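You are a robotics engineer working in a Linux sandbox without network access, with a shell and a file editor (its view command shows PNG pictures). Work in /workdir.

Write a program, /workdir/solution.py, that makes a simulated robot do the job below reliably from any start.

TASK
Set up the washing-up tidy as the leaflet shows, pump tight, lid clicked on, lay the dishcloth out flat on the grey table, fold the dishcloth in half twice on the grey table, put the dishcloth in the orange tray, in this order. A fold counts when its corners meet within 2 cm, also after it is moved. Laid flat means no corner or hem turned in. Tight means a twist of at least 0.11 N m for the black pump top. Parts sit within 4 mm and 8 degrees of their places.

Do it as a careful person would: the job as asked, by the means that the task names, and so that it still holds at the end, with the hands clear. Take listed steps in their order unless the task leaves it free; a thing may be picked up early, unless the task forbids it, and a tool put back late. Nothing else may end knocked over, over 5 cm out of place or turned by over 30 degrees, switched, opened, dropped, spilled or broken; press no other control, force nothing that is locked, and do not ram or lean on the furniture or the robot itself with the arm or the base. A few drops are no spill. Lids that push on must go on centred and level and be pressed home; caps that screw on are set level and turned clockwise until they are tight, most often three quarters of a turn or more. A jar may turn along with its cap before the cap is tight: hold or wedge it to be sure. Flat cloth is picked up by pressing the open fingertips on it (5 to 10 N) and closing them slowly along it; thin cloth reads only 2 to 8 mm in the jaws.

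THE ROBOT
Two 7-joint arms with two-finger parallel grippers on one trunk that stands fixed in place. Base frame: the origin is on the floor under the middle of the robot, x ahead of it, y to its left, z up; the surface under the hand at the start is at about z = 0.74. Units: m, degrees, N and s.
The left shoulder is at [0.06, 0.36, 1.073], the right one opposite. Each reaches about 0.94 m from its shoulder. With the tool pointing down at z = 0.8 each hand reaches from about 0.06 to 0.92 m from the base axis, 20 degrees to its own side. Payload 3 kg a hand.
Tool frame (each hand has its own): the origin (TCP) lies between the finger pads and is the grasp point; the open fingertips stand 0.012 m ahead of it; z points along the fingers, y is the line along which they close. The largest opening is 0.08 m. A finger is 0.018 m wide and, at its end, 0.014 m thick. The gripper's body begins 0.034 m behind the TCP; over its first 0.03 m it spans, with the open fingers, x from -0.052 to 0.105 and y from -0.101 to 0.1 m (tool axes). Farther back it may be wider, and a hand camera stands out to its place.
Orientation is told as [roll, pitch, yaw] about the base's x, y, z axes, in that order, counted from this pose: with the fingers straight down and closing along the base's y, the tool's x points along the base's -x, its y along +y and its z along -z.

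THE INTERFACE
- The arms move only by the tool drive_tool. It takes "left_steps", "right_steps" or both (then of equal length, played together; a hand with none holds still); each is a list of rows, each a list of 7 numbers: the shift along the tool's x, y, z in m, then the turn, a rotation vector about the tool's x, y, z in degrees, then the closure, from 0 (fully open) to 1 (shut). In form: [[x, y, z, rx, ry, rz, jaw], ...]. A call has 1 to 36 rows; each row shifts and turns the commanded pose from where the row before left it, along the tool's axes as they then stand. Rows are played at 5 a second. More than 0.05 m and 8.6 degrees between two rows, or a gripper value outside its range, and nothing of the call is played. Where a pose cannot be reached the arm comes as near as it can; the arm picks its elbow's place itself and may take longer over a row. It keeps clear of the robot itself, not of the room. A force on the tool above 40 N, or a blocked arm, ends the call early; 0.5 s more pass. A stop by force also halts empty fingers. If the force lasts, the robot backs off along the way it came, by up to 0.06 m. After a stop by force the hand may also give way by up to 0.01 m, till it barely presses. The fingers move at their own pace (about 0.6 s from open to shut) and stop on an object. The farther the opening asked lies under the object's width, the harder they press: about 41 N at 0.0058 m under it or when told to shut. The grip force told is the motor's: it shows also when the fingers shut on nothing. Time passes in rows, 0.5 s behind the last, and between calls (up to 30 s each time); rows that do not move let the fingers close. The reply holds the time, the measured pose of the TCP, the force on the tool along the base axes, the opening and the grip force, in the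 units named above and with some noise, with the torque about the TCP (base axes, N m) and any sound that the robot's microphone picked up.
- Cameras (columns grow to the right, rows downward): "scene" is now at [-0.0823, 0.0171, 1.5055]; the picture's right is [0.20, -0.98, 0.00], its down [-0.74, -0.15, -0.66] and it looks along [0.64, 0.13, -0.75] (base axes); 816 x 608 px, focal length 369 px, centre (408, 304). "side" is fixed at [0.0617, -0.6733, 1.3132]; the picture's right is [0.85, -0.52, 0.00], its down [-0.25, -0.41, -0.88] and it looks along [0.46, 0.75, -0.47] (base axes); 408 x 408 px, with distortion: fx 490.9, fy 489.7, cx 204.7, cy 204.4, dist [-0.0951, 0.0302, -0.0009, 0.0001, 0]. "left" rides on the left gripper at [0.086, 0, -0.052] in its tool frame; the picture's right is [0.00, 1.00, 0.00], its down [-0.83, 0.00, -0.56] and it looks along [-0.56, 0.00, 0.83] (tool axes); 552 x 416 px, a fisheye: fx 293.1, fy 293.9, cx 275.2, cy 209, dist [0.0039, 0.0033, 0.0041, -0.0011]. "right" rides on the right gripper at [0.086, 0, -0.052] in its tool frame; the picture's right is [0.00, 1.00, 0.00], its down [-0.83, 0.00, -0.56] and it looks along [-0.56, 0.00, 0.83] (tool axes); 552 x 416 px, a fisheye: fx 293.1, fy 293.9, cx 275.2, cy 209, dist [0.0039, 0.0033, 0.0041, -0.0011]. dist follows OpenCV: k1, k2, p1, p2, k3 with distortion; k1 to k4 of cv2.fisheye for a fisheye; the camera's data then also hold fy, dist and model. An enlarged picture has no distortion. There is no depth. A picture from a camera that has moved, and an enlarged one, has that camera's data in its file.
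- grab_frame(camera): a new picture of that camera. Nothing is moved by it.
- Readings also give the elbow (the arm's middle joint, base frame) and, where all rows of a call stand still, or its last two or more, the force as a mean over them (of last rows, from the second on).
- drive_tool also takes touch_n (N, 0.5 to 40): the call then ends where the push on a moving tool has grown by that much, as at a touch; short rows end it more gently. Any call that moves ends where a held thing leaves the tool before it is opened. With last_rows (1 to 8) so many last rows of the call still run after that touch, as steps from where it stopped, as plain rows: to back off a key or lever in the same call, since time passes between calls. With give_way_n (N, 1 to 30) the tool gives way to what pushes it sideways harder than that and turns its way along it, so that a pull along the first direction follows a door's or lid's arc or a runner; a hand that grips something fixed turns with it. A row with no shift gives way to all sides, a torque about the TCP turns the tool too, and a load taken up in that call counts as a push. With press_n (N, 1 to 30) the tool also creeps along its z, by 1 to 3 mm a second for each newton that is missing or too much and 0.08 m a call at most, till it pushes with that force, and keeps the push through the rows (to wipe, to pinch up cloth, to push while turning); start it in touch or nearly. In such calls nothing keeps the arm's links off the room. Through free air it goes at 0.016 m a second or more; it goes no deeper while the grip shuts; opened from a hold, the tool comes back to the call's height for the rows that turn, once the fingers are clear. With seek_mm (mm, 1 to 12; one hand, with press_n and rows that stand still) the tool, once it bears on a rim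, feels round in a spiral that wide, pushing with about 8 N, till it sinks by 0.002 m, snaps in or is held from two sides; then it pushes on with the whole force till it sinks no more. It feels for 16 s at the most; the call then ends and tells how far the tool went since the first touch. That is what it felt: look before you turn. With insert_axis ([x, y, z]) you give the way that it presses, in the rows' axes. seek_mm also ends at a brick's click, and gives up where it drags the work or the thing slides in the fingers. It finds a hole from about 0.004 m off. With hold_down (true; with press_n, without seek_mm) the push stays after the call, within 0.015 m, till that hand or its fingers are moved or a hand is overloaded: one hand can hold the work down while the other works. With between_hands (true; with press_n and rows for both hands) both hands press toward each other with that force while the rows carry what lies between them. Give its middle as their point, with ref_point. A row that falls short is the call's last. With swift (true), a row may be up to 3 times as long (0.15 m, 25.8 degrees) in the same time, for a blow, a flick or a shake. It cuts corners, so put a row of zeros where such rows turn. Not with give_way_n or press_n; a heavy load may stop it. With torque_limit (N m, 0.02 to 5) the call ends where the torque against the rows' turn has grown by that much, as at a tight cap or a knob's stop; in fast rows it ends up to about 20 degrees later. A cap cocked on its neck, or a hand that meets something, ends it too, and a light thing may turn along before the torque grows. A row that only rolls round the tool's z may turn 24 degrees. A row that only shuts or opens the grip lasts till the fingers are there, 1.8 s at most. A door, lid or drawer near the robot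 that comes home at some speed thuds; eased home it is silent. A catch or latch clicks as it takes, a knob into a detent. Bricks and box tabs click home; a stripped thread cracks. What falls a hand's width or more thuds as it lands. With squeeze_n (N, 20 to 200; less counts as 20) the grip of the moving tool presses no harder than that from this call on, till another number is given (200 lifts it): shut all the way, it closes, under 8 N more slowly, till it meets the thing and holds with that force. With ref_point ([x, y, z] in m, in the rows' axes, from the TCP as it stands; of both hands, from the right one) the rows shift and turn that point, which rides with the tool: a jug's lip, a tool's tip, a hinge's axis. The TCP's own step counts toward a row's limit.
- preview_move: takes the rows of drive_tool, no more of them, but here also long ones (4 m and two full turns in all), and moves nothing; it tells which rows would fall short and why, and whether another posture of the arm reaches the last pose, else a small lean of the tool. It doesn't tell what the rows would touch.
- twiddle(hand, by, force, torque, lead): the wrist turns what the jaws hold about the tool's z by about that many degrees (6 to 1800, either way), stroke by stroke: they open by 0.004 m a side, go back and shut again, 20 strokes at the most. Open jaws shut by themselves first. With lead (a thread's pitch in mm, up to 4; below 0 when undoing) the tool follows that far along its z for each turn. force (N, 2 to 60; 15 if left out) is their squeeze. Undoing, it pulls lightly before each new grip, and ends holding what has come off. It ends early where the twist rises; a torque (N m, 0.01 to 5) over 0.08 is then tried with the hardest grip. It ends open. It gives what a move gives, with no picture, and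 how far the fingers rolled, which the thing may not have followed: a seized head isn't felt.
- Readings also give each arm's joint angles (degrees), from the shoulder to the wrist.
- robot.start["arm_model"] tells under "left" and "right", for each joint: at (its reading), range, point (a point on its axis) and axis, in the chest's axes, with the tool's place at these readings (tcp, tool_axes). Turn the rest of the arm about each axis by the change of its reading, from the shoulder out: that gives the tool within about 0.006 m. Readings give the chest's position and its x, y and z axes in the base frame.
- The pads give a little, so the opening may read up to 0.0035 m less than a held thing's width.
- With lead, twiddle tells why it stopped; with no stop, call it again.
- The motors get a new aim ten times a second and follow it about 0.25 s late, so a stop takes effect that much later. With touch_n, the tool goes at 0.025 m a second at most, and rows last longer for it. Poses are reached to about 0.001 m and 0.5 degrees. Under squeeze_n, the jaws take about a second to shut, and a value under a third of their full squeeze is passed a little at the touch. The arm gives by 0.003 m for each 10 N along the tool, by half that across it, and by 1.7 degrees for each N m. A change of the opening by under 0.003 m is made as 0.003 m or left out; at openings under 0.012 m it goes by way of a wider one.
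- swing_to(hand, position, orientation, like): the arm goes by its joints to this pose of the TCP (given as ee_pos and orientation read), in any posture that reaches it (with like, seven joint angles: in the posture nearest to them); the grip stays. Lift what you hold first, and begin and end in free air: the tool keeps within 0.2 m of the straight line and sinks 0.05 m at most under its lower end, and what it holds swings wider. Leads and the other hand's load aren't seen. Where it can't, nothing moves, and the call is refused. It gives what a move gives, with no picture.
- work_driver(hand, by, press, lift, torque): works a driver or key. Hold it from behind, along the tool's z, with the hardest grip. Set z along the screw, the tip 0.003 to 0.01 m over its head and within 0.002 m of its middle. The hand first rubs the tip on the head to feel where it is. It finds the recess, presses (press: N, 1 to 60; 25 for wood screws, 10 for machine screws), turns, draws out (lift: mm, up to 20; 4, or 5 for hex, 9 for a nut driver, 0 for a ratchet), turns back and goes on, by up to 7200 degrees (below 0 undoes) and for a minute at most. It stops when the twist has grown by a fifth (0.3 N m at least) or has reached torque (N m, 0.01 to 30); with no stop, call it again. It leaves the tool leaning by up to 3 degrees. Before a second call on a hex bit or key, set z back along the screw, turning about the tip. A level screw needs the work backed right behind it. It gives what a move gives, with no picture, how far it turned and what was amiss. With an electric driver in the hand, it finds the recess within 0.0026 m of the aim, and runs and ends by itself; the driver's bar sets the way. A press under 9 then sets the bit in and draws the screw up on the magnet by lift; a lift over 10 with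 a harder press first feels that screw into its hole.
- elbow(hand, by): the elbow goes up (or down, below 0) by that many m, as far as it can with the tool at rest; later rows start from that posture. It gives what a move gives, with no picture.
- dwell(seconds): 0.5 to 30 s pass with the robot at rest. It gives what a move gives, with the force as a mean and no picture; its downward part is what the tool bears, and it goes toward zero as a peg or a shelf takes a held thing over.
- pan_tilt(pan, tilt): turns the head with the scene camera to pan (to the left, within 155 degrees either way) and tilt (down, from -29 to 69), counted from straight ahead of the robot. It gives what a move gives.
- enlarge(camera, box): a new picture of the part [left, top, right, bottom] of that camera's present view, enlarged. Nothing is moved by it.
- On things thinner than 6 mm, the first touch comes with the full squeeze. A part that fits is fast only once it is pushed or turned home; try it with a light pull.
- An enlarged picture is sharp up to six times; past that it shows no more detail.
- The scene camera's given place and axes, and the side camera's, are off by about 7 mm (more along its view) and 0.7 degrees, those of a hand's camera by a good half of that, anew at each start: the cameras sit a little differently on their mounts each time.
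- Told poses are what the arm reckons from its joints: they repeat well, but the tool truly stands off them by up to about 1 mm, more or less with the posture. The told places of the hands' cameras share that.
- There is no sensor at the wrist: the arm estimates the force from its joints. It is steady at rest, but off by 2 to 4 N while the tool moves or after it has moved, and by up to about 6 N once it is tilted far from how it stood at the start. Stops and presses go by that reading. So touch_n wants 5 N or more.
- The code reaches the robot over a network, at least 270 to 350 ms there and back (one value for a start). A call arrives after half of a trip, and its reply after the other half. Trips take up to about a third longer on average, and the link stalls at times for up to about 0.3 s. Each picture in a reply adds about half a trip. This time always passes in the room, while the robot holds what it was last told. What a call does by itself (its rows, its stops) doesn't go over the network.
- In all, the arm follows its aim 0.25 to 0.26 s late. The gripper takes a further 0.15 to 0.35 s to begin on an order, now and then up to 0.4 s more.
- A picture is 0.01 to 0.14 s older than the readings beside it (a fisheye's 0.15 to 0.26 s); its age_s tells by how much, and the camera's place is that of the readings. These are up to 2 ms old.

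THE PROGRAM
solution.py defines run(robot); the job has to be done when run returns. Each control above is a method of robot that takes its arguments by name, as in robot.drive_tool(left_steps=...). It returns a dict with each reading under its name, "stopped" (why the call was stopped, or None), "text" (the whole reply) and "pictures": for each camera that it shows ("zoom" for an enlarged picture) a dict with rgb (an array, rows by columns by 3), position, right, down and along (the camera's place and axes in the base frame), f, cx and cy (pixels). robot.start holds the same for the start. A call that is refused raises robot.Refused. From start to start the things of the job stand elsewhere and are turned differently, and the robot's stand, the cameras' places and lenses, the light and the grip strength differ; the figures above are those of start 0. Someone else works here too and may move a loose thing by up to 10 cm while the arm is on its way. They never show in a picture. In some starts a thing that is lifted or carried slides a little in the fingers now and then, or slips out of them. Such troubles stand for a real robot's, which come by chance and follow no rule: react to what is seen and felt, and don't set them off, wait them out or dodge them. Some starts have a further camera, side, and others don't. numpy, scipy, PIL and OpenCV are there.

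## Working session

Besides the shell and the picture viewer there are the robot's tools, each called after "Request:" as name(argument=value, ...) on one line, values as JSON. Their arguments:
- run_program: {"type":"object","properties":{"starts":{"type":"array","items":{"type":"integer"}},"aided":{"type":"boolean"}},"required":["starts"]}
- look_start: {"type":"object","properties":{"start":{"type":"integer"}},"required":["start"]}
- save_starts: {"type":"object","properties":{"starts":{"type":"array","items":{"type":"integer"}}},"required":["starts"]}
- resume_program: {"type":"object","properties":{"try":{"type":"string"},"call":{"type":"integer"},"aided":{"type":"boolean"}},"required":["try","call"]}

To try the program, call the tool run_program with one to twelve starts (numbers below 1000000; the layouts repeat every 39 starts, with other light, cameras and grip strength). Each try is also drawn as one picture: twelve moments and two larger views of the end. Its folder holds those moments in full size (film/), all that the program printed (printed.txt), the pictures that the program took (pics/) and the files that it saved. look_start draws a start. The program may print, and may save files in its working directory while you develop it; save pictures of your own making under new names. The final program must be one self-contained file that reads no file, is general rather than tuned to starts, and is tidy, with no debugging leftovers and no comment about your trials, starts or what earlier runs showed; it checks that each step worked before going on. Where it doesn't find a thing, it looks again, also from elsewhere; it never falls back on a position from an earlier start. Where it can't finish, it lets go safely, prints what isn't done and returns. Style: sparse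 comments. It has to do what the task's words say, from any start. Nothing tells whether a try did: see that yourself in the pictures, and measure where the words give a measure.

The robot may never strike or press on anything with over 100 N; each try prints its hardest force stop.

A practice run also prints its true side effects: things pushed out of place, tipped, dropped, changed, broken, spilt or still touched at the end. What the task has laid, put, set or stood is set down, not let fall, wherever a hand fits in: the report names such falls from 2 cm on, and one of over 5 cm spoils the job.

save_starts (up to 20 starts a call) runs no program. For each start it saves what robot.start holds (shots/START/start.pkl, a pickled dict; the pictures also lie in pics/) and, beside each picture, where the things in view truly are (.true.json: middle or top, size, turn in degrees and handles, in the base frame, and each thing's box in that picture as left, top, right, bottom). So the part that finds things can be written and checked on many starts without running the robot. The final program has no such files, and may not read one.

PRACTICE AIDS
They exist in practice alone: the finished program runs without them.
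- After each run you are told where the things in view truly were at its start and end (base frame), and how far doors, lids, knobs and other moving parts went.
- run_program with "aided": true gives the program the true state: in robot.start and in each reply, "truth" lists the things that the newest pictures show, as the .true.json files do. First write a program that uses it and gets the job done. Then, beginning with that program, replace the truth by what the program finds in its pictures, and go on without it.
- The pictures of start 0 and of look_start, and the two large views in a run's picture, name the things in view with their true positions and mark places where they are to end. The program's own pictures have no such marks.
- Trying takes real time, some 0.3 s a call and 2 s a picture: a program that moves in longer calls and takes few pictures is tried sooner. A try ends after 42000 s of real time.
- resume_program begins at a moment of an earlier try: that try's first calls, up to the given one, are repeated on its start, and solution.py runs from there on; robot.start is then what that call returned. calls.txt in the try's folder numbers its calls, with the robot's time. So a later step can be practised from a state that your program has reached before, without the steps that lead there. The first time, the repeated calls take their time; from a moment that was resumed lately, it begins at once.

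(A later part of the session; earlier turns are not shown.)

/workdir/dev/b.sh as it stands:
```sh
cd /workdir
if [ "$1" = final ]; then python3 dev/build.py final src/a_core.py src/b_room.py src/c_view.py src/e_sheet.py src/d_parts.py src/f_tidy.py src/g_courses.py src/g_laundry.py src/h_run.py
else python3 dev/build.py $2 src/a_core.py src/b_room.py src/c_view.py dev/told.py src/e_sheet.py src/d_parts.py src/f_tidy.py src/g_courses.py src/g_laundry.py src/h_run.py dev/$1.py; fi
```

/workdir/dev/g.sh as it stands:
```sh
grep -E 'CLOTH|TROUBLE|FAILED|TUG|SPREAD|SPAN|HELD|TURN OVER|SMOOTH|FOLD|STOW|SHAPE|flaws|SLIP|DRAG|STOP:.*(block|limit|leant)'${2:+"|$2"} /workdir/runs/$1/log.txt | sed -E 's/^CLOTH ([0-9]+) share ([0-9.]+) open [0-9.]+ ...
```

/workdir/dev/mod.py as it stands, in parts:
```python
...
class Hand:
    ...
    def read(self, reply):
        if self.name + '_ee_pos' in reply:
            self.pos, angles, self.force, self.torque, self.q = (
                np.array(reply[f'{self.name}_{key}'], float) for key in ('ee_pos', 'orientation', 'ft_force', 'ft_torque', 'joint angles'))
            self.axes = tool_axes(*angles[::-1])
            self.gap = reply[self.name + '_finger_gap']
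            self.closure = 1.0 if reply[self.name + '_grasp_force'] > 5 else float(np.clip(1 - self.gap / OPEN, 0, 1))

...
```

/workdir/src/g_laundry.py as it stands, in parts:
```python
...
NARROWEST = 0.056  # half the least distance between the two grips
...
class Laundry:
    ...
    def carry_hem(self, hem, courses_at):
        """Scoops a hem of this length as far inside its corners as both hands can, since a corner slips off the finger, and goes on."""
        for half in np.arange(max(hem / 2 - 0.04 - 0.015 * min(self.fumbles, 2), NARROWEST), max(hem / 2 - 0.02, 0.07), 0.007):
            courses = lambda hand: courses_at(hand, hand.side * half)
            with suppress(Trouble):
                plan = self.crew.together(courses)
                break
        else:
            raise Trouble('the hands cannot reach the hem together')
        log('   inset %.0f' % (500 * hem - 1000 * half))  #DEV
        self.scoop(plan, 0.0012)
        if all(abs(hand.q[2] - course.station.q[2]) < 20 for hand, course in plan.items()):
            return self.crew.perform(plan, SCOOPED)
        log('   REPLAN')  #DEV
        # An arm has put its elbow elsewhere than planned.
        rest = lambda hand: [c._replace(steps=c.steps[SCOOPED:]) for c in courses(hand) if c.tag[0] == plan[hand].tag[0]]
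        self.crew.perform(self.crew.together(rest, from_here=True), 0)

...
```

```bash
cd /workdir; python3 - <<'E'
p='src/g_laundry.py'; s=open(p).read()
old="""        for half in np.arange(max(hem / 2 - 0.04 - 0.015 * min(self.fumbles, 2), NARROWEST), max(hem / 2 - 0.02, 0.07), 0.007):
"""
new="""        best = max(hem / 2 - 0.04 - 0.015 * min(self.fumbles, 2), NARROWEST)
        for half in [*np.arange(best, max(hem / 2 - 0.02, 0.07), 0.007), *np.arange(best - 0.015, NARROWEST, -0.015)[:2]]:
"""
assert old in s; open(p,'w').write(s.replace(old,new))
E
sh dev/b.sh r_mix mod >/dev/null; sh dev/b.sh r_mix; cd dev; python3 p5.py 20 | cut -c1-500; python3 -c "print([n%39 for n in (1034,1073,1112,412,417,416)])"; cat ../src/h_run.py; sed -n 1,140p ../src/d_parts.py
```

```text
20 0.19 0.55 0.33 t 276 cpu 10 left 7.0 (array([ 0.6225,-0.24  , 0.76  ]),(-1.2722218725854067e-14)) | T | left 0.6 (-180,(0.066)) | both 15.0 (-90,(0,0),0) (90,(-17,-6),25) apart 0.015 |    inset 40 | M | F | left 0.5 (-180,(0.068)) | both 16.0 (-90,(0,-11),25) (90,(-17,-6),12) apart 0.007 |    inset 40 | F | both 13.2 (-90,(-9,-9),25) (90,(0,11),25) apart 0.008 |    inset 26 | S | left 7.4 (array([ 0.27364642,-0.22152939, 0.76      ]),(20.000000000000004))
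20 0.19 0.55 0.275 t 38 cpu 6 left 7.0 (array([ 0.6225,-0.24  , 0.76  ]),(-1.2722218725854067e-14)) | T | left 0.6 (-180,(0.038)) | both 68.1 (-90,(17,6),25) (-90,(9,9),25) apart 0.053 | both 54.4 (-90,(9,-2),25) (90,(-25,-14),25) apart 0.013 | both 71.6 (-90,(17,6),25) (-90,(0,0),25) apart 0.072 | both 53.8 (-90,(17,6),25) (90,(-17,-6),25) apart -0.031 | both 52.4 (-90,(17,6),25) (90,(-17,-6),25) apart -0.061 | !!! the hands cannot reach the hem together
[20, 20, 20, 22, 27, 26]
def run(robot):
    body, room = Body(robot), Room()
    eyes = Eyes(body, room)
    jobs = {'setting up the tidy': Tidy, 'laying out, folding and stowing the dishcloth': Laundry}
    if start_no() in _LOG.get('cloth first', ()): jobs = dict(list(jobs.items())[::-1])  #DEV
    try:
        eyes.explore()
        for job, worker in list(jobs.items()):
            worker(body, room, eyes).work()
            del jobs[job]
            log('DONE', job)  #DEV
        print('The tidy is set up and the folded dishcloth is in the tray.')
    except (Trouble, robot.Refused) as trouble:
        log('FAILED', trouble)  #DEV
        print(f'Not done: {"; ".join(jobs)} ({trouble}).')
    for hand in (body.left, body.right):
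        with suppress(Trouble):
            hand.park(room.solids())
# ---------------------------------------------------------------- seeing the parts

def hoop(radius, z, x=0.0, count=24):
    return radius * heading(np.arange(count) * 360 / count) + (x, 0, z)


def frame(length, width, z, count=40):
    square = hoop(1, 0, count=count)
    return square / np.abs(square).max(-1, keepdims=True) * (length / 2, width / 2, 0) + z * UP


def edge(bright, dark, weight=1.0):
    return [('contrast', bright, weight / 2), ('contrast', dark, -weight / 2)]


def rim(radius, z):
    return edge(hoop(radius, z, count=36), np.vstack([hoop(radius - 0.003, z), hoop(radius + 0.003, z)]), 1.5)


SIDES = (90, -90)


def flank(radius, low, high, angles=(145, 180, 215)):
    """Points on the upper side of a lying cylinder."""
    return np.array([radius * heading(a) + z * UP for a in angles for z in np.linspace(low, high, 7)])


def tin_section(grown):
    return np.vstack([flank(0.022 + grown, 0.005, 0.07, SIDES), lattice([0], np.linspace(-0.017, 0.017, 4), [-grown, 0.075 + grown])])


# How each thing looks: (map, points in the thing's frame, weight).
LOOKS = {
    'base': [('wood', frame(0.206, 0.07, 0.022), 0.5), ('wood', frame(0.236, 0.1, 0.01), -0.3),
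             *edge(*(np.vstack([hoop(r + side, 0.022, x) for x, r in WELLS.values()]) for side in (0.0013, -0.0013)))],
    'bottle': [('red', hoop(0.019, 0.076), 0.5), ('dark', hoop(0.006, 0.0993), 0.3), *edge(hoop(0.0117, 0.0993), hoop(0.009, 0.0993))],
    'dish': [('cream', hoop(0.0265, 0.028), 0.3), ('wood', hoop(0.032, 0.028), -0.1), *rim(0.0265, 0.028)],
    'tin': [('cream', hoop(0.012, 0.075), -0.3), ('dark', hoop(0.012, 0.075), 0.2), *rim(0.0205, 0.075)],
    'upturned tin': [('wood', hoop(0.012, 0.075), -0.5), ('dark', hoop(0.012, 0.075), -0.3), ('sharp', hoop(0.022, 0.075), 0.5),
                     ('sharp', hoop(0.014, 0.075), -0.4), *edge(hoop(0.0205, 0.075), hoop(0.0235, 0.075))],
    'lid': [('wood', hoop(0.02, 0.017), 0.7), ('wood', hoop(0.028, 0.012), -0.5), ('dark', hoop(0.008, 0.017), -0.5),
            *edge(hoop(0.0212, 0.017), hoop(0.0238, 0.017))],
    'brush': [('wood', np.vstack([hoop(0.019, 0.03), hoop(0.012, 0.058)]), 0.5), ('wood', hoop(0.031, 0.02), -0.3), ('red', hoop(0.012, 0.058), -0.5),
              *edge(hoop(0.0148, 0.058), hoop(0.0172, 0.058), 0.4)],
    'block': [('wood', frame(0.043, 0.043, 0.056), 0.7), ('wood', frame(0.064, 0.064, 0.04), -0.4), ('dark', hoop(0.0015, 0.056), 0.3),
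              *edge(frame(0.0454, 0.0454, 0.056), frame(0.0506, 0.0506, 0.056))],
    'pump head': [('black', np.vstack([hoop(0.012, 0.054, count=8), hoop(0.012, 0.063, count=8), hoop(0.005, 0.086, count=6)]), 0.6),
                  ('black', lattice([0.016, 0.023, 0.03], [0], [0.086]), 0.15)],
    'tray': [('wood', frame(0.18, 0.23, 0.022), 1), ('wood', frame(0.21, 0.26, 0.012), -0.5),
             *edge(frame(0.187, 0.237, 0.022, 80), frame(0.193, 0.243, 0.022, 80), 0.5)],
    'lying bottle': [('red', np.vstack([flank(0.025, 0.004, 0.076), flank(0.012, 0.09, 0.096)[::3]]), 0.6),
                     ('red', flank(0.032, 0.004, 0.074, SIDES), -0.2), ('red', flank(0.02, 0.09, 0.1, SIDES), -0.15)],
    'lying brush': [('wood', np.vstack([flank(0.022, 0.003, 0.03, (130, 180, 230)), flank(0.014, 0.042, 0.06)]), 0.6),
                    ('red', flank(0.02, 0.003, 0.06), -0.4),
                    ('wood', np.vstack([flank(0.023, 0.04, 0.06, SIDES), flank(0.03, 0.003, 0.03, SIDES)]), -0.4)],
    'lying dish': [('china', flank(0.028, 0.003, 0.025, (130, 155, 180, 205, 230)), 0.6), ('china', flank(0.037, 0.003, 0.025, SIDES), -0.2),
                   ('china', lattice([-0.024], np.linspace(-0.012, 0.012, 5), [-0.008, 0.036]), -0.3)],
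    'lying tin': [('wood', flank(0.022, 0.005, 0.07), -0.5), ('dark', flank(0.022, 0.005, 0.07), -0.3),
                  *edge(tin_section(-0.003), tin_section(0.003), 0.8), ('sharp', tin_section(0), 0.4), ('sharp', tin_section(0.007), -0.3)]}
LOOKS['pump'] = LOOKS['pump head'] + [('contrast', lattice([0], [0], np.linspace(0.003, 0.035, 8)), 0.25)]
LOOKS.update({name + ' well': edge(hoop(r + 0.0013, 0.022, count=48), hoop(r - 0.0013, 0.022, count=48)) for name, (_, r) in WELLS.items()})
# Cylinders whose outlines show: (foot, axis, radius, length, weight), with a negative weight for a bright one.
SHAPES = {'pump head': [((0, 0, 0.0503), UP, 0.0166, 0.0157, 0.5), ((0, 0, 0.081), UP, 0.0094, 0.0085, 0.35),
                        ((0.008, 0, 0.0862), heading(0), 0.004, 0.0255, 0.45)]}
SHAPES['pump'] = SHAPES['pump head'] + [((0, 0, 0), UP, 0.003, 0.045, -0.4)]
# Turned parts as (height, radius), and the maps that tell their skylines: (map, distance outside the skyline, weight).
PROFILES = {'bottle': [(0, 0.025), (0.072, 0.025), (0.082, 0.021), (0.087, 0.0128), (0.0993, 0.0128)], 'tin': [(0, 0.022), (0.075, 0.022)],
            'brush': [(0, 0.0235), (0.022, 0.0213), (0.0225, 0.0227), (0.032, 0.0227), (0.038, 0.011), (0.05, 0.016), (0.058, 0.016), (0.064, 0.009)],
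            'dish': [(0, 0.028), (0.028, 0.028)]}
SKYLINES = {'brush': [('wood', -0.001, 0.5), ('wood', 0.002, -0.5), ('sharp', 0, 0.2)],
            'lying bottle': [('red', -0.002, 0.5), ('red', 0.002, -0.5), ('sharp', 0, 0.2)],
            'lying tin': [('contrast', -0.0015, 0.4), ('contrast', 0.002, -0.4), ('sharp', 0, 0.5), ('sharp', 0.004, -0.3)],
            'lying dish': [('contrast', -0.0015, 0.3), ('contrast', 0.002, -0.3), ('sharp', 0, 0.3)]}
SKYLINES['lying brush'] = SKYLINES['brush']
CUPS = ('dish', 'tin')
HUES = {'bottle': 'red', 'pump': 'black', 'dish': 'china', 'brush': 'beech', 'lid': 'beech'}
YAW_STEPS = {'base': np.arange(0, 360, 4.0), 'block': np.arange(0, 90, 10.0), 'tray': np.arange(0, 180, 5.0)}
LEAST_FIT = {'base': 0.6, 'bottle': 0.9, 'dish': 0.6, 'tin': 0.6, 'lid': 0.6, 'block': 0.6, 'brush': 0.78, 'pump': 0.95, 'tray': 0.7,
             'pump head': 0.66, 'lying bottle': 0.76, 'lying brush': 0.84, 'lying tin': 0.55, 'lying dish': 0.7, 'upturned tin': 0.42}


def outline(eye, foot, axis, radius, low, high):
    """Points round a cylinder as it shows from `eye`, for many poses at once."""
    height = ((eye - foot) * axis).sum(-1, keepdims=True)
    near = eye - foot - height * axis
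    graze = np.arccos(np.minimum(radius / norm(near), 1))[:, None]
    arc, line = np.linspace(-0.8, 0.8, int(2 + 500 * radius)), np.linspace(low, high, int(3 + 200 * (high - low)))[1:-1]
    ends = [np.where(facing, np.pi + (np.pi - graze) * arc, graze * arc) for facing in (height < low, height > high)]
    angles = np.hstack(ends + [side * graze * np.ones_like(line) for side in (1, -1)])[..., None]
    along = vec(np.full_like(arc, low), np.full_like(arc, high), line, line)[:, None]
    near, axis = unit(near)[:, None], axis[:, None]
    return foot[:, None] + along * axis + radius * (np.cos(angles) * near + np.sin(angles) * np.cross(axis, near))


def skyline(profile, eye, grown):
    """Where sight lines from `eye` graze a turned part that has grown by so much; all in the part's frame."""
    z, radius = np.transpose(profile) + [[0], [grown]]
    z[[0, -1]] += -grown, grown
    z = np.sort(z)
    points = np.vstack([hoop(np.interp(height, z, radius), height, count=60) for height in np.union1d(z, np.linspace(z[0], z[-1], 20))])
    rays = points[:, None] + np.linspace(-0.05, 0.05, 40)[:, None] * unit(points - eye)[:, None]
    return points[(norm(rays[..., :2]) > np.interp(rays[..., 2], z, radius, 0, 0) - 0.0002).all(1)]


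def ramp(value, low, high):
    return np.clip((value - low) / (high - low), 0, 1)


def shades(rgb):
    return np.log(cv2.GaussianBlur(rgb, (0, 0), 0.7) + 4)


def table_shade(view):
    """The shade of the pixels that have the commonest tint."""
    samples = view.sample(ground_grid(vec(0.58, 0.22, TABLE), 0.14, 0.007), shades(view.rgb)).reshape(-1, 3)
    tints = samples - samples[:, 1:2]
    alike = norm(tints[:, None] - tints) < 0.03
    return np.median(samples[alike[alike.sum(1).argmax()]], 0)


class Sight(View):
    """A picture turned into maps of what its pixels look like; `grey` is the table's shade."""

    def __init__(self, picture, holder, mount, grey):
        super().__init__(picture, holder, mount)
        shade = shades(self.rgb) - grey
        red, _, blue = np.moveaxis(cv2.GaussianBlur(shade - shade[..., 1:2], (0, 0), 1), -1, 0)
        light, pixels = shade.mean(-1), self.focal[0] / (self.pos[2] - TABLE - 0.02)
        smooth, warm = cv2.GaussianBlur(light, (0, 0), 0.0006 * pixels), red - blue
        around = np.minimum(cv2.morphologyEx(smooth, cv2.MORPH_CLOSE, np.ones((int(0.075 * pixels),) * 2, np.uint8)), 0)
        maps = {'light': light, 'wood': ramp(warm, 0.17, 0.32), 'red': ramp(red, 0.255, 0.335), 'dark': ramp(-light, 0.4, 0.8),
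                'cream': ramp(warm, 0.04, 0.12), 'black': ramp(around - light, 0.3, 0.7) * ramp(np.hypot(red, blue), 0.25, 0.12),
                'paler than the base': ramp(warm, 0.62, 0.55),
                'sharp': np.tanh(np.hypot(*np.gradient(smooth)) * 0.001 * pixels / 0.06),
                'contrast': np.tanh((smooth - cv2.GaussianBlur(light, (0, 0), 0.003 * pixels)) / 0.1)}
        maps.update(beech=maps['wood'] * maps['paler than the base'], china=maps['cream'] * (1 - maps['wood']) * ramp(light, -0.3, 0))
        self.maps = {kind: image.astype(np.float32) for kind, image in maps.items()}

    def overlook(self, start, end):
        """Keeps a line that belongs to the room from passing for a part's outline."""
```

Request:
run_program(starts=[1034,1073,412,417,416], aided=true)

```text
start 1034: the program ran to its end; ended at 2969 s after 1243 calls; force stops 0; side effects: none; picture: runs/059_start1034/film.png
truly, at the start (base frame, m): tidy base middle [0.587, 0.357, 0.751], turned -85.0 degrees; brown soap bottle middle [0.263, 0.397, 0.789], turned 178.0 degrees; brush dish middle [0.474, 0.437, 0.754], turned -3.0 degrees; steel tin middle [0.508, 0.202, 0.777], turned -167.0 degrees; round pot brush middle [0.315, 0.313, 0.772], turned -125.0 degrees; black pump top middle [0.374, 0.422, 0.754], turned -134.0 degrees; wooden tin lid middle [0.328, 0.211, 0.748], turned 25.0 degrees; dishcloth middle [0.409, 0.015, 0.758], its own corners [[0.39, 0.032, 0.741], [0.343, -0.019, 0.756], [0.375, -0.058, 0.747], [0.514, 0.056, 0.741]], 26% lying open; grey table top [0.548, 0.09, 0.74], turned -90.0 degrees; tray top [0.385, -0.181, 0.744], turned -70.0 degrees; pump block middle [0.406, 0.221, 0.768], turned -56.0 degrees; orange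 tray middle [0.385, -0.181, 0.751], turned -70.0 degrees; tidy leaflet middle [0.778, 0.241, 0.873], turned -86.0 degrees
truly, at the end (base frame, m): tidy base middle [0.587, 0.357, 0.751], turned -85.0 degrees; brown soap bottle middle [0.263, 0.397, 0.789], turned 178.0 degrees; brush dish middle [0.474, 0.437, 0.754], turned -3.0 degrees; steel tin middle [0.508, 0.202, 0.777], turned -167.0 degrees; round pot brush middle [0.315, 0.313, 0.772], turned -125.0 degrees; black pump top middle [0.374, 0.422, 0.754], turned -134.0 degrees; wooden tin lid middle [0.328, 0.211, 0.748], turned 25.0 degrees; dishcloth middle [0.31, -0.007, 0.746], its own corners [[0.457, 0.149, 0.744], [0.205, 0.144, 0.741], [0.191, -0.183, 0.752], [0.354, -0.099, 0.763]], 76% lying open; grey table top [0.548, 0.09, 0.74], turned -90.0 degrees; tray top [0.386, -0.182, 0.744], turned -71.0 degrees; drip stand insert middle [0.674, -0.635, 0.937], turned -90.0 degrees; pump block middle [0.406, 0.221, 0.768], turned -56.0 degrees; drip stand middle [0.679, -0.635, 0.926], turned -90.0 degrees
Not done: laying out, folding and stowing the dishcloth; setting up the tidy (the dishcloth does not lie flat).
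corners apart 425 mm, open 0.76

start 1073: the program ran to its end; ended at 1568 s after 625 calls; force stops 0; side effects: none; picture: runs/059_start1073/film.png
truly, at the start (base frame, m): tidy base middle [0.587, 0.357, 0.751], turned -85.0 degrees; brown soap bottle middle [0.263, 0.397, 0.789], turned 178.0 degrees; brush dish middle [0.474, 0.438, 0.754], turned -3.0 degrees; steel tin middle [0.508, 0.202, 0.777], turned -167.0 degrees; round pot brush middle [0.315, 0.313, 0.772], turned -125.0 degrees; black pump top middle [0.374, 0.422, 0.754], turned -134.0 degrees; wooden tin lid middle [0.328, 0.211, 0.748], turned 25.0 degrees; dishcloth middle [0.409, 0.015, 0.758], its own corners [[0.39, 0.032, 0.741], [0.343, -0.019, 0.756], [0.375, -0.058, 0.747], [0.514, 0.056, 0.741]], 26% lying open; grey table top [0.548, 0.09, 0.74], turned -90.0 degrees; tray top [0.385, -0.181, 0.744], turned -70.0 degrees; pump block middle [0.406, 0.221, 0.768], turned -56.0 degrees; orange tray middle [0.385, -0.181, 0.751], turned -70.0 degrees; tidy leaflet middle [0.778, 0.241, 0.873], turned -86.0 degrees
truly, at the end (base frame, m): tidy base middle [0.587, 0.357, 0.751], turned -85.0 degrees; brown soap bottle middle [0.263, 0.397, 0.789], turned 178.0 degrees; brush dish middle [0.474, 0.438, 0.754], turned -3.0 degrees; steel tin middle [0.508, 0.202, 0.777], turned -167.0 degrees; round pot brush middle [0.315, 0.313, 0.772], turned -125.0 degrees; black pump top middle [0.374, 0.422, 0.754], turned -134.0 degrees; wooden tin lid middle [0.328, 0.211, 0.748], turned 25.0 degrees; dishcloth middle [0.363, -0.176, 0.75], its own corners [[0.278, -0.137, 0.746], [0.276, -0.137, 0.77], [0.271, -0.134, 0.754], [0.294, -0.15, 0.748]], 26% lying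 open; grey table top [0.548, 0.09, 0.74], turned -90.0 degrees; tray top [0.387, -0.183, 0.744], turned -71.0 degrees; drip stand insert middle [0.674, -0.635, 0.937], turned -90.0 degrees; pump block middle [0.406, 0.221, 0.768], turned -56.0 degrees; drip stand middle [0.679, -0.635, 0.926], turned -90.0 degrees
The tidy is set up and the folded dishcloth is in the tray.
corners apart 31 mm, open 0.26

start 412: the program ran to its end; ended at 1133 s after 490 calls; force stops 0; side effects: none; picture: runs/059_start412/film.png
truly, at the start (base frame, m): tidy base middle [0.773, 0.391, 0.751], turned -101.0 degrees; brown soap bottle middle [0.451, 0.438, 0.789], turned -102.0 degrees; brush dish middle [0.486, 0.111, 0.754], turned -33.0 degrees; steel tin middle [0.578, 0.233, 0.777], turned -47.0 degrees; round pot brush middle [0.474, 0.333, 0.772], turned 97.0 degrees; black pump top middle [0.458, 0.242, 0.754], turned 163.0 degrees; wooden tin lid middle [0.556, 0.457, 0.748], turned 40.0 degrees; dishcloth middle [0.651, 0.021, 0.757], its own corners [[0.62, 0.034, 0.741], [0.593, -0.041, 0.748], [0.64, -0.052, 0.741], [0.75, 0.127, 0.741]], 30% lying open; grey table top [0.748, 0.09, 0.74], turned -90.0 degrees; tray top [0.652, -0.168, 0.744], turned -82.0 degrees; pump block middle [0.632, 0.394, 0.768], turned -93.0 degrees; orange tray middle [0.652, -0.168, 0.751], turned -82.0 degrees
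truly, at the end (base frame, m): tidy base middle [0.772, 0.387, 0.751], turned -101.0 degrees; brown soap bottle middle [0.786, 0.455, 0.795], turned 166.0 degrees; brush dish middle [0.772, 0.387, 0.76], turned -51.0 degrees; steel tin middle [0.76, 0.318, 0.783], turned 3.0 degrees; round pot brush middle [0.772, 0.387, 0.782], turned 148.0 degrees; black pump top middle [0.777, 0.456, 0.827], turned -97.0 degrees; wooden tin lid middle [0.76, 0.318, 0.824], turned 10.0 degrees; dishcloth middle [0.643, -0.163, 0.748], its own corners [[0.555, -0.111, 0.751], [0.554, -0.109, 0.745], [0.556, -0.108, 0.747], [0.555, -0.106, 0.749]], 26% lying open; grey table top [0.748, 0.09, 0.74], turned -90.0 degrees; tray top [0.652, -0.168, 0.744], turned -82.0 degrees; pump block middle [0.632, 0.394, 0.768], turned -93.0 degrees
The tidy is set up and the folded dishcloth is in the tray.
corners apart 6 mm, open 0.26

start 417: the program ran to its end; ended at 886 s after 403 calls; force stops 0; side effects: none; picture: runs/059_start417/film.png
truly, at the start (base frame, m): tidy base middle [0.65, 0.339, 0.751], turned -60.0 degrees; brown soap bottle middle [0.594, 0.518, 0.789], turned 51.0 degrees; brush dish middle [0.48, 0.327, 0.754], turned 170.0 degrees; steel tin middle [0.427, 0.497, 0.777], turned -113.0 degrees; round pot brush middle [0.321, 0.369, 0.772], turned -22.0 degrees; black pump top middle [0.479, 0.232, 0.791], turned -73.0 degrees; wooden tin lid middle [0.401, 0.282, 0.748], turned -105.0 degrees; dishcloth middle [0.521, 0.042, 0.758], its own corners [[0.501, 0.063, 0.741], [0.47, -0.002, 0.747], [0.513, -0.036, 0.741], [0.605, 0.14, 0.742]], 26% lying open; grey table top [0.648, 0.09, 0.74], turned -90.0 degrees; tray top [0.483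, -0.201, 0.744], turned -65.0 degrees; pump block middle [0.487, 0.234, 0.768], turned -73.0 degrees; orange tray middle [0.483, -0.201, 0.751], turned -65.0 degrees; tidy leaflet middle [0.863, 0.277, 0.873], turned -93.0 degrees
truly, at the end (base frame, m): tidy base middle [0.65, 0.339, 0.751], turned -60.0 degrees; brown soap bottle middle [0.615, 0.398, 0.795], turned -118.0 degrees; brush dish middle [0.65, 0.339, 0.76], turned 0.0 degrees; steel tin middle [0.686, 0.278, 0.783], turned 127.0 degrees; round pot brush middle [0.649, 0.34, 0.782], turned -122.0 degrees; black pump top middle [0.608, 0.394, 0.827], turned -58.0 degrees; wooden tin lid middle [0.686, 0.278, 0.823], turned -146.0 degrees; dishcloth middle [0.473, -0.2, 0.748], its own corners [[0.376, -0.175, 0.752], [0.373, -0.176, 0.745], [0.371, -0.177, 0.748], [0.372, -0.173, 0.75]], 26% lying open; grey table top [0.648, 0.09, 0.74], turned -90.0 degrees; tray top [0.484, -0.201, 0.744], turned -65.0 degrees; pump block middle [0.487, 0.234, 0.768], turned -73.0 degrees; drip stand insert middle [0.774, -0.635, 0.937], turned -90.0 degrees; drip stand middle [0.779, -0.635, 0.926], turned -90.0 degrees
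The tidy is set up and the folded dishcloth is in the tray.
corners apart 8 mm, open 0.26

start 416: the program ran to its end; ended at 1164 s after 504 calls; force stops 0; side effects: none; picture: runs/059_start416/film.png
truly, at the start (base frame, m): tidy base middle [0.642, 0.317, 0.751], turned 71.0 degrees; brown soap bottle middle [0.508, 0.251, 0.789], turned 115.0 degrees; brush dish middle [0.411, 0.477, 0.754], turned 136.0 degrees; steel tin middle [0.533, 0.479, 0.777], turned -152.0 degrees; round pot brush middle [0.397, 0.252, 0.772], turned -51.0 degrees; black pump top middle [0.482, 0.353, 0.755], turned -68.0 degrees; wooden tin lid middle [0.336, 0.35, 0.748], turned 6.0 degrees; dishcloth middle [0.539, 0.062, 0.758], its own corners [[0.514, 0.068, 0.741], [0.521, -0.04, 0.741], [0.556, -0.035, 0.741], [0.599, 0.148, 0.741]], 26% lying open; grey table top [0.648, 0.09, 0.74], turned -90.0 degrees; tray top [0.617, -0.229, 0.744], turned -100.0 degrees; pump block middle [0.513, 0.342, 0.768], turned -80.0 degrees; orange tray middle [0.617, -0.229, 0.751], turned -100.0 degrees
truly, at the end (base frame, m): tidy base middle [0.642, 0.317, 0.751], turned 71.0 degrees; brown soap bottle middle [0.62, 0.25, 0.795], turned -62.0 degrees; brush dish middle [0.643, 0.315, 0.76], turned -55.0 degrees; steel tin middle [0.664, 0.382, 0.783], turned 179.0 degrees; round pot brush middle [0.643, 0.316, 0.782], turned 38.0 degrees; black pump top middle [0.628, 0.248, 0.827], turned 74.0 degrees; wooden tin lid middle [0.664, 0.382, 0.823], turned -62.0 degrees; dishcloth middle [0.618, -0.211, 0.748], its own corners [[0.542, -0.141, 0.755], [0.539, -0.145, 0.747], [0.541, -0.141, 0.751], [0.542, -0.139, 0.754]], 26% lying open; grey table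 top [0.648, 0.09, 0.74], turned -90.0 degrees; tray top [0.617, -0.228, 0.744], turned -100.0 degrees; pump block middle [0.513, 0.342, 0.768], turned -80.0 degrees; drip stand insert middle [0.774, -0.635, 0.937], turned -90.0 degrees; drip stand middle [0.779, -0.635, 0.926], turned -90.0 degrees
The tidy is set up and the folded dishcloth is in the tray.
corners apart 10 mm, open 0.26
```

```bash
cd /workdir; cat dev/h.sh; sh dev/h.sh runs/059_start1073 | cut -c1-190 | head -120
```

```text
sh /workdir/dev/g.sh $1 | sed -E 's/\([-0-9 ]+\) \([-0-9 ]+\) \([-0-9 ]+\) \([-0-9 ]+\) \| //; s/the dishcloth does not slide to the edge of the table/NOSLIDE/; s/TURN OVER \[[^]]*\]/TURN/; s/0\.00([0-9])/\1/g; s/(flaws \[[^]]*\]) \[[^]]*\]/\1/; s/ +/ /g' | awk '{ if (NF<=7) {skip++; last=$0} else { if (skip>1) printf("(+%d) ",skip); else if (skip==1) printf("(+1) "); skip=0; print } }' | cut -c1-190grep: /workdir/runs/runs/059_start1073/log.txt: No such file or directory
```

View /workdir/runs/059_start1073/film.png

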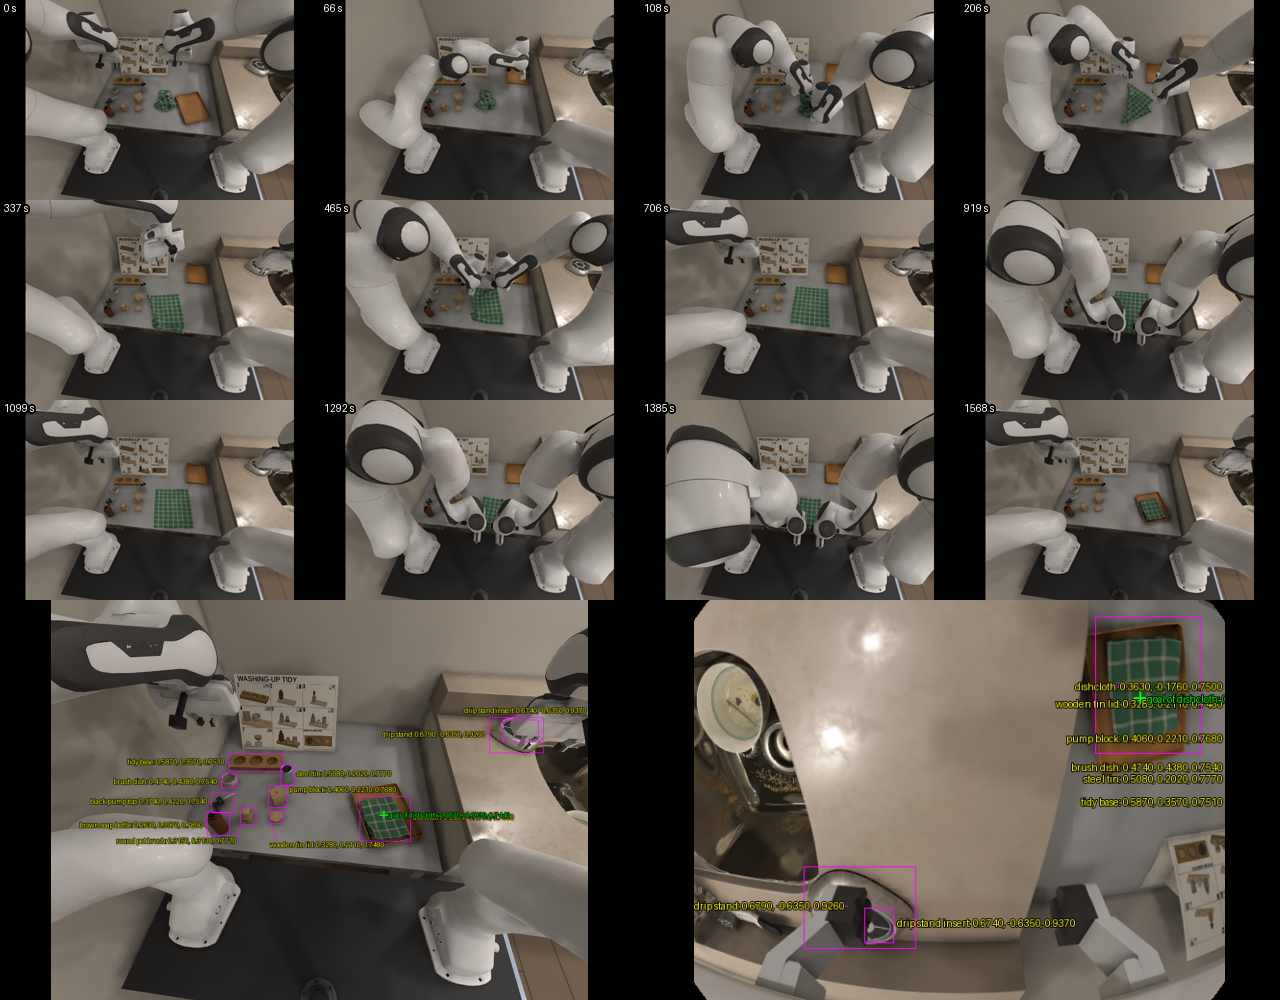

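```bash
cd /workdir; cat dev/g.sh; sh dev/h.sh 059_start1073 | cut -c1-190 | head -130
```

```text
grep -E 'CLOTH|TROUBLE|FAILED|TUG|SPREAD|SPAN|HELD|TURN OVER|SMOOTH|FOLD|STOW|SHAPE|flaws|SLIP|DRAG|STOP:.*(block|limit|leant)'${2:+"|$2"} /workdir/runs/$1/log.txt | sed -E 's/^CLOTH ([0-9]+) share ([0-9.]+) open [0-9.]+ top ([0-9]+)/@C\1 \2 h\3/; s/ max [0-9]+//; s/ +/ /g; s/\( /(/g; s/SPREAD score/SPR/; s/\x27//g; s/moved.*//; s/ sides//; s/\. / /g; s/ o\[.*STOP/ STOP/; s/TROUBLE/!!/' | cut -c1-110 | tr '\n' ' ' | tr '@' '\n'
(+3) C3 0.27 h65 71 51 181 126 TUG 0.22 0.23 
C4 0.34 h51 105 64 190 184 SPREAD away [0.19, 0.07] nip 0 HELD [34, 19] SPAN 0.325 25 19 
(+1) C6 0.55 h31 265 322 237 314 SPREAD away [0.32, 0.07] nip 0 HELD [32, 43] SPAN 0.209 32 24 
C7 0.71 h45 260 187 238 327 TURN 0.33 
C8 0.74 h38 232 215 236 327 !! the hands cannot reach the hem together 
(+1) C10 0.77 h36 247 217 247 333 TURN 0.33 
(+1) C12 0.76 h34 257 209 237 327 !! the hands cannot reach the hem together 
(+1) C14 0.78 h32 263 204 249 333 TURN 0.33 
(+2) C17 0.76 h32 246 219 241 327 !! the hands cannot reach the hem together 
(+1) C19 0.79 h30 263 208 252 332 SPREAD away [0.33, 0.12] nip 0 HELD [33, 33] SPAN 0.204 33 25 
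C20 0.91 h28 231 316 274 323 TURN 0.33 
C21 0.96 h27 235 323 272 329 HELD [6, 18] 
C22 1.00 h12 266 332 266 333 SMOOTH 
C23 1.01 h10 271 333 268 334 flaws [-0.14 1.04 1.09 0.69 0.61 0.77 0.64] TURN 0.33 
C24 1.02 h10 270 335 270 334 HELD [18, 0.0] !! the grip has missed 
(+1) C26 1.02 h10 268 334 274 334 SMOOTH 
C27 1.02 h10 269 334 273 334 flaws [-0.32 0.63 0.76 0.59 0.6 0.77 0.62] FOLD SMOOTH 
C28 1.02 h11 272 334 270 334 HELD [18, 0.0] !! the grip has missed 
(+1) C30 1.02 h11 266 334 273 334 FOLD SMOOTH 
C31 1.02 h11 272 333 270 334 HELD [0.0, 19] !! the grip has missed 
(+1) C33 1.02 h10 269 333 274 334 FOLD SMOOTH 
C34 1.01 h11 273 333 270 334 HELD [18, 0.0] !! the grip has missed 
(+1) C36 1.02 h10 269 334 273 334 !! the dishcloth cannot be gripped 
(+1) C38 1.02 h10 269 334 273 334 SMOOTH 
C39 1.02 h10 271 334 273 334 TURN 0.33 
C40 1.01 h11 273 334 271 334 HELD [16, 22] 
C41 1.01 h15 267 335 272 330 SMOOTH 
C42 1.02 h13 269 335 272 331 flaws [-0.31 0.99 0.84 0.63 0.52 0.67 0.7 ] FOLD 
C43 1.02 h13 269 335 275 332 HELD [22, 18] !! the hands cannot do that together 
(+1) C45 1.01 h12 272 334 270 332 FOLD 
C46 1.02 h13 270 335 274 331 HELD [19, 18] SMOOTH 
C47 0.52 h16 273 17 266 5 SHAPE [276 166 279 168.] errors [ 2 -3 5 0.] FOLD 
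C48 0.52 h16 274 17 267 5 HELD [24, 42] !! the hands cannot do that together 
(+1) C50 0.52 h15 274 15 269 5 FOLD 
(+1) C52 0.52 h14 274 14 270 5 HELD [27, 3] !! the hands cannot do that together 
(+1) C54 0.52 h15 273 14 270 5 FOLD 
C55 0.52 h15 275 15 271 5 HELD [27, 25] SMOOTH 
C56 0.27 h19 18 7 8 6 SHAPE [172 139 176 137.] errors [ 4 -0 10 -2.] STOW 
C57 0.27 h19 19 8 8 6 HELD [54] 
C58 0.26 h33 24 17 29 21 SHAPE [141 169 136 172.] errors [ 2 -1 -4 -6.] 
```

```bash
cd /workdir; sh dev/h.sh 059_start1034 | cut -c1-170 | head -70; grep -c . runs/059_start1034/log.txt; grep TROUBLE runs/059_start1034/log.txt | sed 's/^[ 0-9.]*//' | sort | uniq -c
```

```text
(+3) C3 0.26 h65 71 51 180 126 TUG 0.23 0.23 
C4 0.36 h55 101 59 198 181 TUG 0.16 0.34 
C5 0.37 h50 108 74 192 183 SPREAD away [0.24, 0.26] nip 0 HELD [19, 22] SPAN 0.199 19 22 
C6 0.92 h21 220 320 243 302 TURN 0.33 
C7 0.96 h25 217 329 252 291 HELD [29, 0.0] !! the grip has missed 
(+1) C9 0.99 h11 270 332 246 318 SMOOTH 
C10 1.00 h9 274 332 248 318 TURN 0.33 
C11 1.00 h13 275 334 259 328 HELD [22, 0.0] !! the grip has missed 
(+1) C13 1.00 h13 274 334 262 327 SMOOTH 
C14 1.00 h8 275 334 269 330 TURN 0.33 
C15 1.00 h9 277 333 265 331 HELD [24, 0.0] !! the grip has missed 
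(+1) C17 0.99 h15 274 334 270 318 SMOOTH 
(+2) C20 0.90 h21 273 264 269 328 TURN 0.33 
(+1) C22 0.94 h20 274 286 269 326 HELD [19, 0.0] !! the grip has missed 
(+1) C24 0.97 h24 276 302 269 331 SMOOTH 
C25 0.97 h24 277 304 269 332 TURN 0.275 
(+1) C27 1.00 h8 275 333 269 329 HELD [19, 19] 
C28 1.01 h13 276 329 264 324 SMOOTH 
C29 1.01 h12 276 330 266 326 flaws [-0.2 0.7 0.7 0.59 0.67 0.72 0.54] 
C30 0.83 h26 274 271 266 268 TURN 0.33 
(+3) C34 0.98 h24 277 308 269 323 !! NOSLIDE 
(+1) C36 1.01 h12 273 332 268 324 SMOOTH 
C37 1.01 h12 274 333 267 324 flaws [-0.17 0.75 0.67 0.51 0.55 0.68 0.71] FOLD 
C38 1.01 h12 277 326 265 327 HELD [19, 17] SMOOTH 
C39 0.51 h16 274 6 274 2 SHAPE [276 165 275 168.] errors [ 4 -6 5 3.] FOLD 
C40 0.52 h16 274 8 272 2 HELD [26, 24] !! the hands cannot do that together 
(+1) C42 0.51 h18 274 5 273 1 FOLD 
C43 0.52 h17 275 6 274 1 HELD [6, 43] SMOOTH 
C44 0.29 h20 25 12 23 2 SHAPE [173 150 178 150.] errors [ 6 11 12 11.] STOW 
C45 0.29 h21 25 13 22 3 HELD [26] !! the grip has missed 
(+1) C47 0.30 h23 25 20 24 2 STOW 
C48 0.30 h23 25 20 24 2 HELD [24] !! the grip has missed 
(+1) C50 0.30 h24 24 22 26 2 STOW 
C51 0.30 h24 24 21 26 2 HELD [24] !! the grip has missed 
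(+1) C53 0.30 h24 23 22 26 3 !! the dishcloth cannot be gripped 
(+1) C55 0.30 h24 23 22 26 3 TUG 0.14 0.22 
C56 0.30 h24 23 22 26 3 TUG 0.15 0.21 
C57 0.30 h20 29 20 27 3 TUG 0.29 0.20 
(+1) C59 0.30 h20 29 19 27 3 TUG 0.29 0.21 
C60 0.30 h20 29 19 28 2 TUG 0.28 0.22 
(+1) C62 0.30 h19 27 19 23 2 TUG 0.24 0.22 
C63 0.30 h19 27 19 24 2 TUG 0.25 0.22 
(+1) C65 0.30 h19 26 18 24 2 TUG 0.27 0.23 
C66 0.30 h19 27 18 24 3 TUG 0.27 0.22 SPREAD away [0.27, 0.22] nip 0 HELD [72, 6] !! the grip has missed 
C67 0.26 h23 30 14 27 2 TUG 0.29 0.24 
C68 0.26 h23 29 14 26 2 TUG 0.29 0.24 
C69 0.27 h23 30 16 26 2 TUG 0.28 0.24 SPREAD away [0.28, 0.24] nip 0 HELD [74, 29] !! the grip has missed 
C70 0.26 h23 30 17 24 2 TUG 0.24 0.17 SPREAD toward [0.24, 0.17] nip 1 HELD [72, 43] !! the grip has missed 
C71 0.27 h22 28 23 20 2 TUG 0.28 0.29 
C72 0.28 h22 29 22 18 3 TUG 0.30 0.28 SPREAD away [0.30, 0.28] nip 2 HELD [55, 48] !! the two grips are too close along the cloth 
C73 0.21 h53 40 12 51 27 TUG 0.27 0.24 
C74 0.23 h43 51 14 54 20 TUG 0.28 0.22 
C75 0.23 h42 53 14 55 21 SPREAD away [0.22, 0.28] nip 0 HELD [43, 43] !! the two grips are too close along the cloth 
(+1) C77 0.24 h36 26 14 62 39 TUG 0.28 0.23 
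C78 0.24 h36 23 12 56 39 TUG 0.23 0.21 
(+1) C80 0.25 h28 23 7 59 40 TUG 0.20 0.29 
C81 0.25 h28 23 9 58 41 TUG 0.19 0.28 
C82 0.25 h28 23 8 57 40 SPREAD away [0.20, 0.18] nip 0 HELD [48, 53] !! the two grips are too close along the cloth 
C83 0.25 h45 84 8 117 62 TUG 0.20 0.17 
C84 0.29 h37 80 5 112 49 TUG 0.12 0.27 
(+1) C86 0.31 h25 75 5 113 53 SPREAD toward [0.26, 0.08] nip 1 HELD [26, 41] SPAN 0.205 26 24 
C87 0.77 h29 164 258 195 315 TURN 0.275 
(+2) C90 0.86 h25 174 254 247 322 !! the hands cannot reach the hem together 
(+1) C92 0.85 h25 170 254 249 317 TURN 0.275 
C93 0.88 h23 190 247 241 313 !! the hands cannot reach the hem together 
(+1) C95 0.86 h25 177 249 248 316 TURN 0.275 
(+1) C97 0.93 h15 204 253 244 315 !! the hands cannot reach the hem together 
(+2) C100 0.79 h35 202 216 244 288 TURN 0.33 
(+1) C102 0.82 h32 202 224 244 295 !! the hands cannot reach the hem together 
(+2) C105 0.94 h12 200 266 244 314 SPREAD toward [0.20, 0.11] nip 1 HELD [46, 19] SPAN 0.312 24 19 
1947
      1 TROUBLE the dishcloth cannot be gripped
      3 TROUBLE the dishcloth does not lie flat
      2 TROUBLE the dishcloth does not slide to the edge of the table
     10 TROUBLE the grip has missed
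      1 TROUBLE the hands cannot do that together
      8 TROUBLE the hands cannot reach the hem together
      3 TROUBLE the two grips are too close along the cloth
```

```bash
cd /workdir; for r in 059_start1073 059_start1034; do grep -E "offer off|HELD|SCOOPED|REPLAN|PLAN both|inset|^ *[0-9.]* *(FOLD|STOW|TURN)" runs/$r/log.txt | awk '/offer off/{o=$0; next} /PLAN both/{p=$0; next} /inset/{next} /(FOLD|STOW|TURN)/{k=$0; o=""; next} /HELD/{ if (o!="") {print substr(k,1,20), "|", o, "|", $0, "|", p}; o="" } /REPLAN/{print "   REPLAN"}' | sed -E 's/ +/ /g; s/\.0([],])/\1/g' | cut -c1-230 | head -24; echo; done; grep -n "def told_offer" -A8 dev/told.py
```

```text
TURN OVER [0.018 0.2 | offer off [-0. -0.6] y 3 true - seen [[66, 24, 1], [-6, 17, 2]] | HELD [0.0033, 0.0033] | PLAN both 9.3 (-90, 20, 15, 15) (-90, 0, 0, -15) apart 0.013
TURN OVER [0.013 0.2 | offer off [-2.2 -2.1] y 2 true - seen [[7, -13, 1], [3, 6, 4]] | HELD [0.006, 0.0018] | PLAN both 15.5 (-90, (0, 0), 0) (90, (-9, 2), 12) apart 0.010
TURN OVER [0.006 0.2 | offer off [ 0. -4.5] y 3 true - seen [[-1, -12, 4], [2, -2, 2]] | HELD [0.0018, 0] | PLAN both 15.4 (-90, (0, 0), 0) (90, (-9, 2), 12) apart 0.011
FOLD | offer off [ 0. -1.] y 1 true - seen [[-1, -10, 4], [-0, -3, 0]] | HELD [0.0018, 0] | PLAN both 15.9 (-90, (0, 0), 0) (90, (-9, 2), 25) apart 0.005
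FOLD | offer off [-0. -1.1] y -0 true - seen [[-0, -9, 3], [2, -2, 0]] | HELD [0, 0.0019] | PLAN both 14.5 (-90, (0, -11), 0) (90, (0, 11), 25) apart 0.007
FOLD | offer off [-0. -0.] y 1 true - seen [[-0, -8, 3], [-1, -2, -1]] | HELD [0.0018, 0] | PLAN both 14.4 (-90, (0, -11), 0) (90, (0, 11), 25) apart 0.007
TURN OVER [0.003 0.2 | offer off [0. 0.] y -2 true - seen [[-1, -6, 4], [1, -1, 0]] | HELD [0.0016, 0.0022] | PLAN both 15.5 (-90, (0, 0), 0) (90, (-9, 2), 12) apart 0.009
FOLD | offer off [-2.9 0. ] y -3 true - seen [[2, -1, -2], [3, 1, 3]] | HELD [0.0022, 0.0018] | PLAN both 14.3 (-90, (0, -11), 0) (90, (0, 11), 25) apart 0.007
 REPLAN
FOLD | offer off [ 0. -2.9] y -2 true - seen [[-1, -0, -3], [5, 1, 3]] | HELD [0.0019, 0.0018] | PLAN both 14.4 (-90, (0, -11), 0) (90, (0, 11), 25) apart 0.007
FOLD | offer off [ 0. -5.7] y 5 true - seen [[6, -13, 6], [11, 156, 6]] | HELD [0.0024, 0.0042] | PLAN both 13.8 (-90, (0, -11), 0) (90, (0, 11), 25) apart 0.012
 REPLAN
FOLD | offer off [-0.7 0. ] y 3 true - seen [[10, -1, 9], [2, 157, 8]] | HELD [0.0027, 0.003] | PLAN both 13.6 (-90, (0, -11), 0) (90, (0, 0), 25) apart 0.011
 REPLAN
FOLD | offer off [-1.2 -3.9] y 0 true - seen [[8, -2, 13], [3, 157, 8]] | HELD [0.0027, 0.0025] | PLAN both 12.9 (-90, (-9, -9), 25) (90, (0, 11), 25) apart 0.008
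STOW | offer off [-2.4] y 3 true - seen [[3, 2, 6]] | HELD [0.0054] | PLAN both 12.9 (-90, (-9, -9), 25) (90, (0, 11), 25) apart 0.008

TURN OVER [0.021 0.2 | offer off [-3.5 -1.8] y 2 true - seen [[43, -52, 1], [-0, 1, 1]] | HELD [0.0029, 0] | PLAN both 16.1 (-90, (0, 0), 0) (90, (-17, -6), 25) apart 0.009
TURN OVER [0. 0.2 | offer off [-1.6 -0.2] y -0 true - seen [[3, 2, -2], [-2, 1, 0]] | HELD [0.0022, 0] | PLAN both 15.5 (-90, (0, 0), 0) (90, (-9, 2), 12) apart 0.010
TURN OVER [0. 0.2 | offer off [-0. -2.] y 0 true - seen [[1, 4, -1], [1, 1, 1]] | HELD [0.0024, 0] | PLAN both 15.7 (-90, (0, 0), 0) (90, (-9, 2), 12) apart 0.007
TURN OVER [0.008 0.2 | offer off [ 0. -3.9] y 5 true - seen [[-5, -6, 1], [-0, 1, -1]] | HELD [0.0019, 0] | PLAN both 15.5 (-90, (0, 0), 0) (90, (-9, 2), 25) apart 0.004
TURN OVER [0.002 0.3 | offer off [-0. -0.] y 3 true - seen [[8, 1, 1], [4, -0, 1]] | HELD [0.0019, 0.0019] | PLAN both 15.0 (-90, (9, 9), 12) (90, (-9, 2), 25) apart 0.006
FOLD | offer off [ 0. -3.4] y -2 true - seen [[1, 3, 1], [8, 0, 11]] | HELD [0.0019, 0.0017] | PLAN both 14.2 (-90, (0, -11), 0) (90, (0, 11), 25) apart 0.008
FOLD | offer off [ 0. -5.6] y 4 true - seen [[4, 1, 3], [7, 163, 8]] | HELD [0.0026, 0.0024] | PLAN both 13.1 (-90, (-9, -9), 25) (90, (0, 11), 25) apart 0.008
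 REPLAN
FOLD | offer off [-2.6 -2.8] y -0 true - seen [[3, -0, 3], [1, 163, 5]] | HELD [0.006, 0.0043] | PLAN both 13.1 (-90, (-9, -9), 25) (90, (0, 11), 25) apart 0.008
STOW | offer off [-1.1] y -1 true - seen [[5, 4, 11]] | HELD [0.0026] | PLAN both 13.1 (-90, (-9, -9), 25) (90, (0, 11), 25) apart 0.008
STOW | offer off [-2.] y -0 true - seen [[9, 6, 7]] | HELD [0.0024] | PLAN both 13.1 (-90, (-9, -9), 25) (90, (0, 11), 25) apart 0.008
STOW | offer off [-2.1] y -0 true - seen [[10, 5, 7]] | HELD [0.0024] | PLAN both 13.1 (-90, (-9, -9), 25) (90, (0, 11), 25) apart 0.008
TURN OVER [0.008 0.2 | offer off [-4.5 0. ] y -5 true - seen [[-1, -3, -3], [82, 51, 1]] | HELD [0.0046, 0.0019] | PLAN both 7.7 (-90, 0, 0, 15) (90, 0, 0, 15) apart 0.012
TURN OVER [0.009 0.3 | offer off [-2.2 0. ] y -3 true - seen [[6, -2, 3], [26, 11, 12]] | HELD [0.0019, 0.0017] | PLAN both 15.5 (-90, (0, 0), 12) (90, (-9, 2), 25) apart 0.005

44:def told_offer(quad, count, goal):
45-    C = true_cloth()[0]
46-    near = [C[norm((C - q)[:, :2]).argmin()] for q in quad[:count]]
47-    log('   offer off', np.round((quad[:count, 0] - goal[0]) * 1000, 1), 'y %.0f' % (1000 * (quad[:count, 1].mean() - goal[1])), 'true - seen', [np.round((c - q) * 1000).tolist() for c, q in zip(near, quad)])
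```

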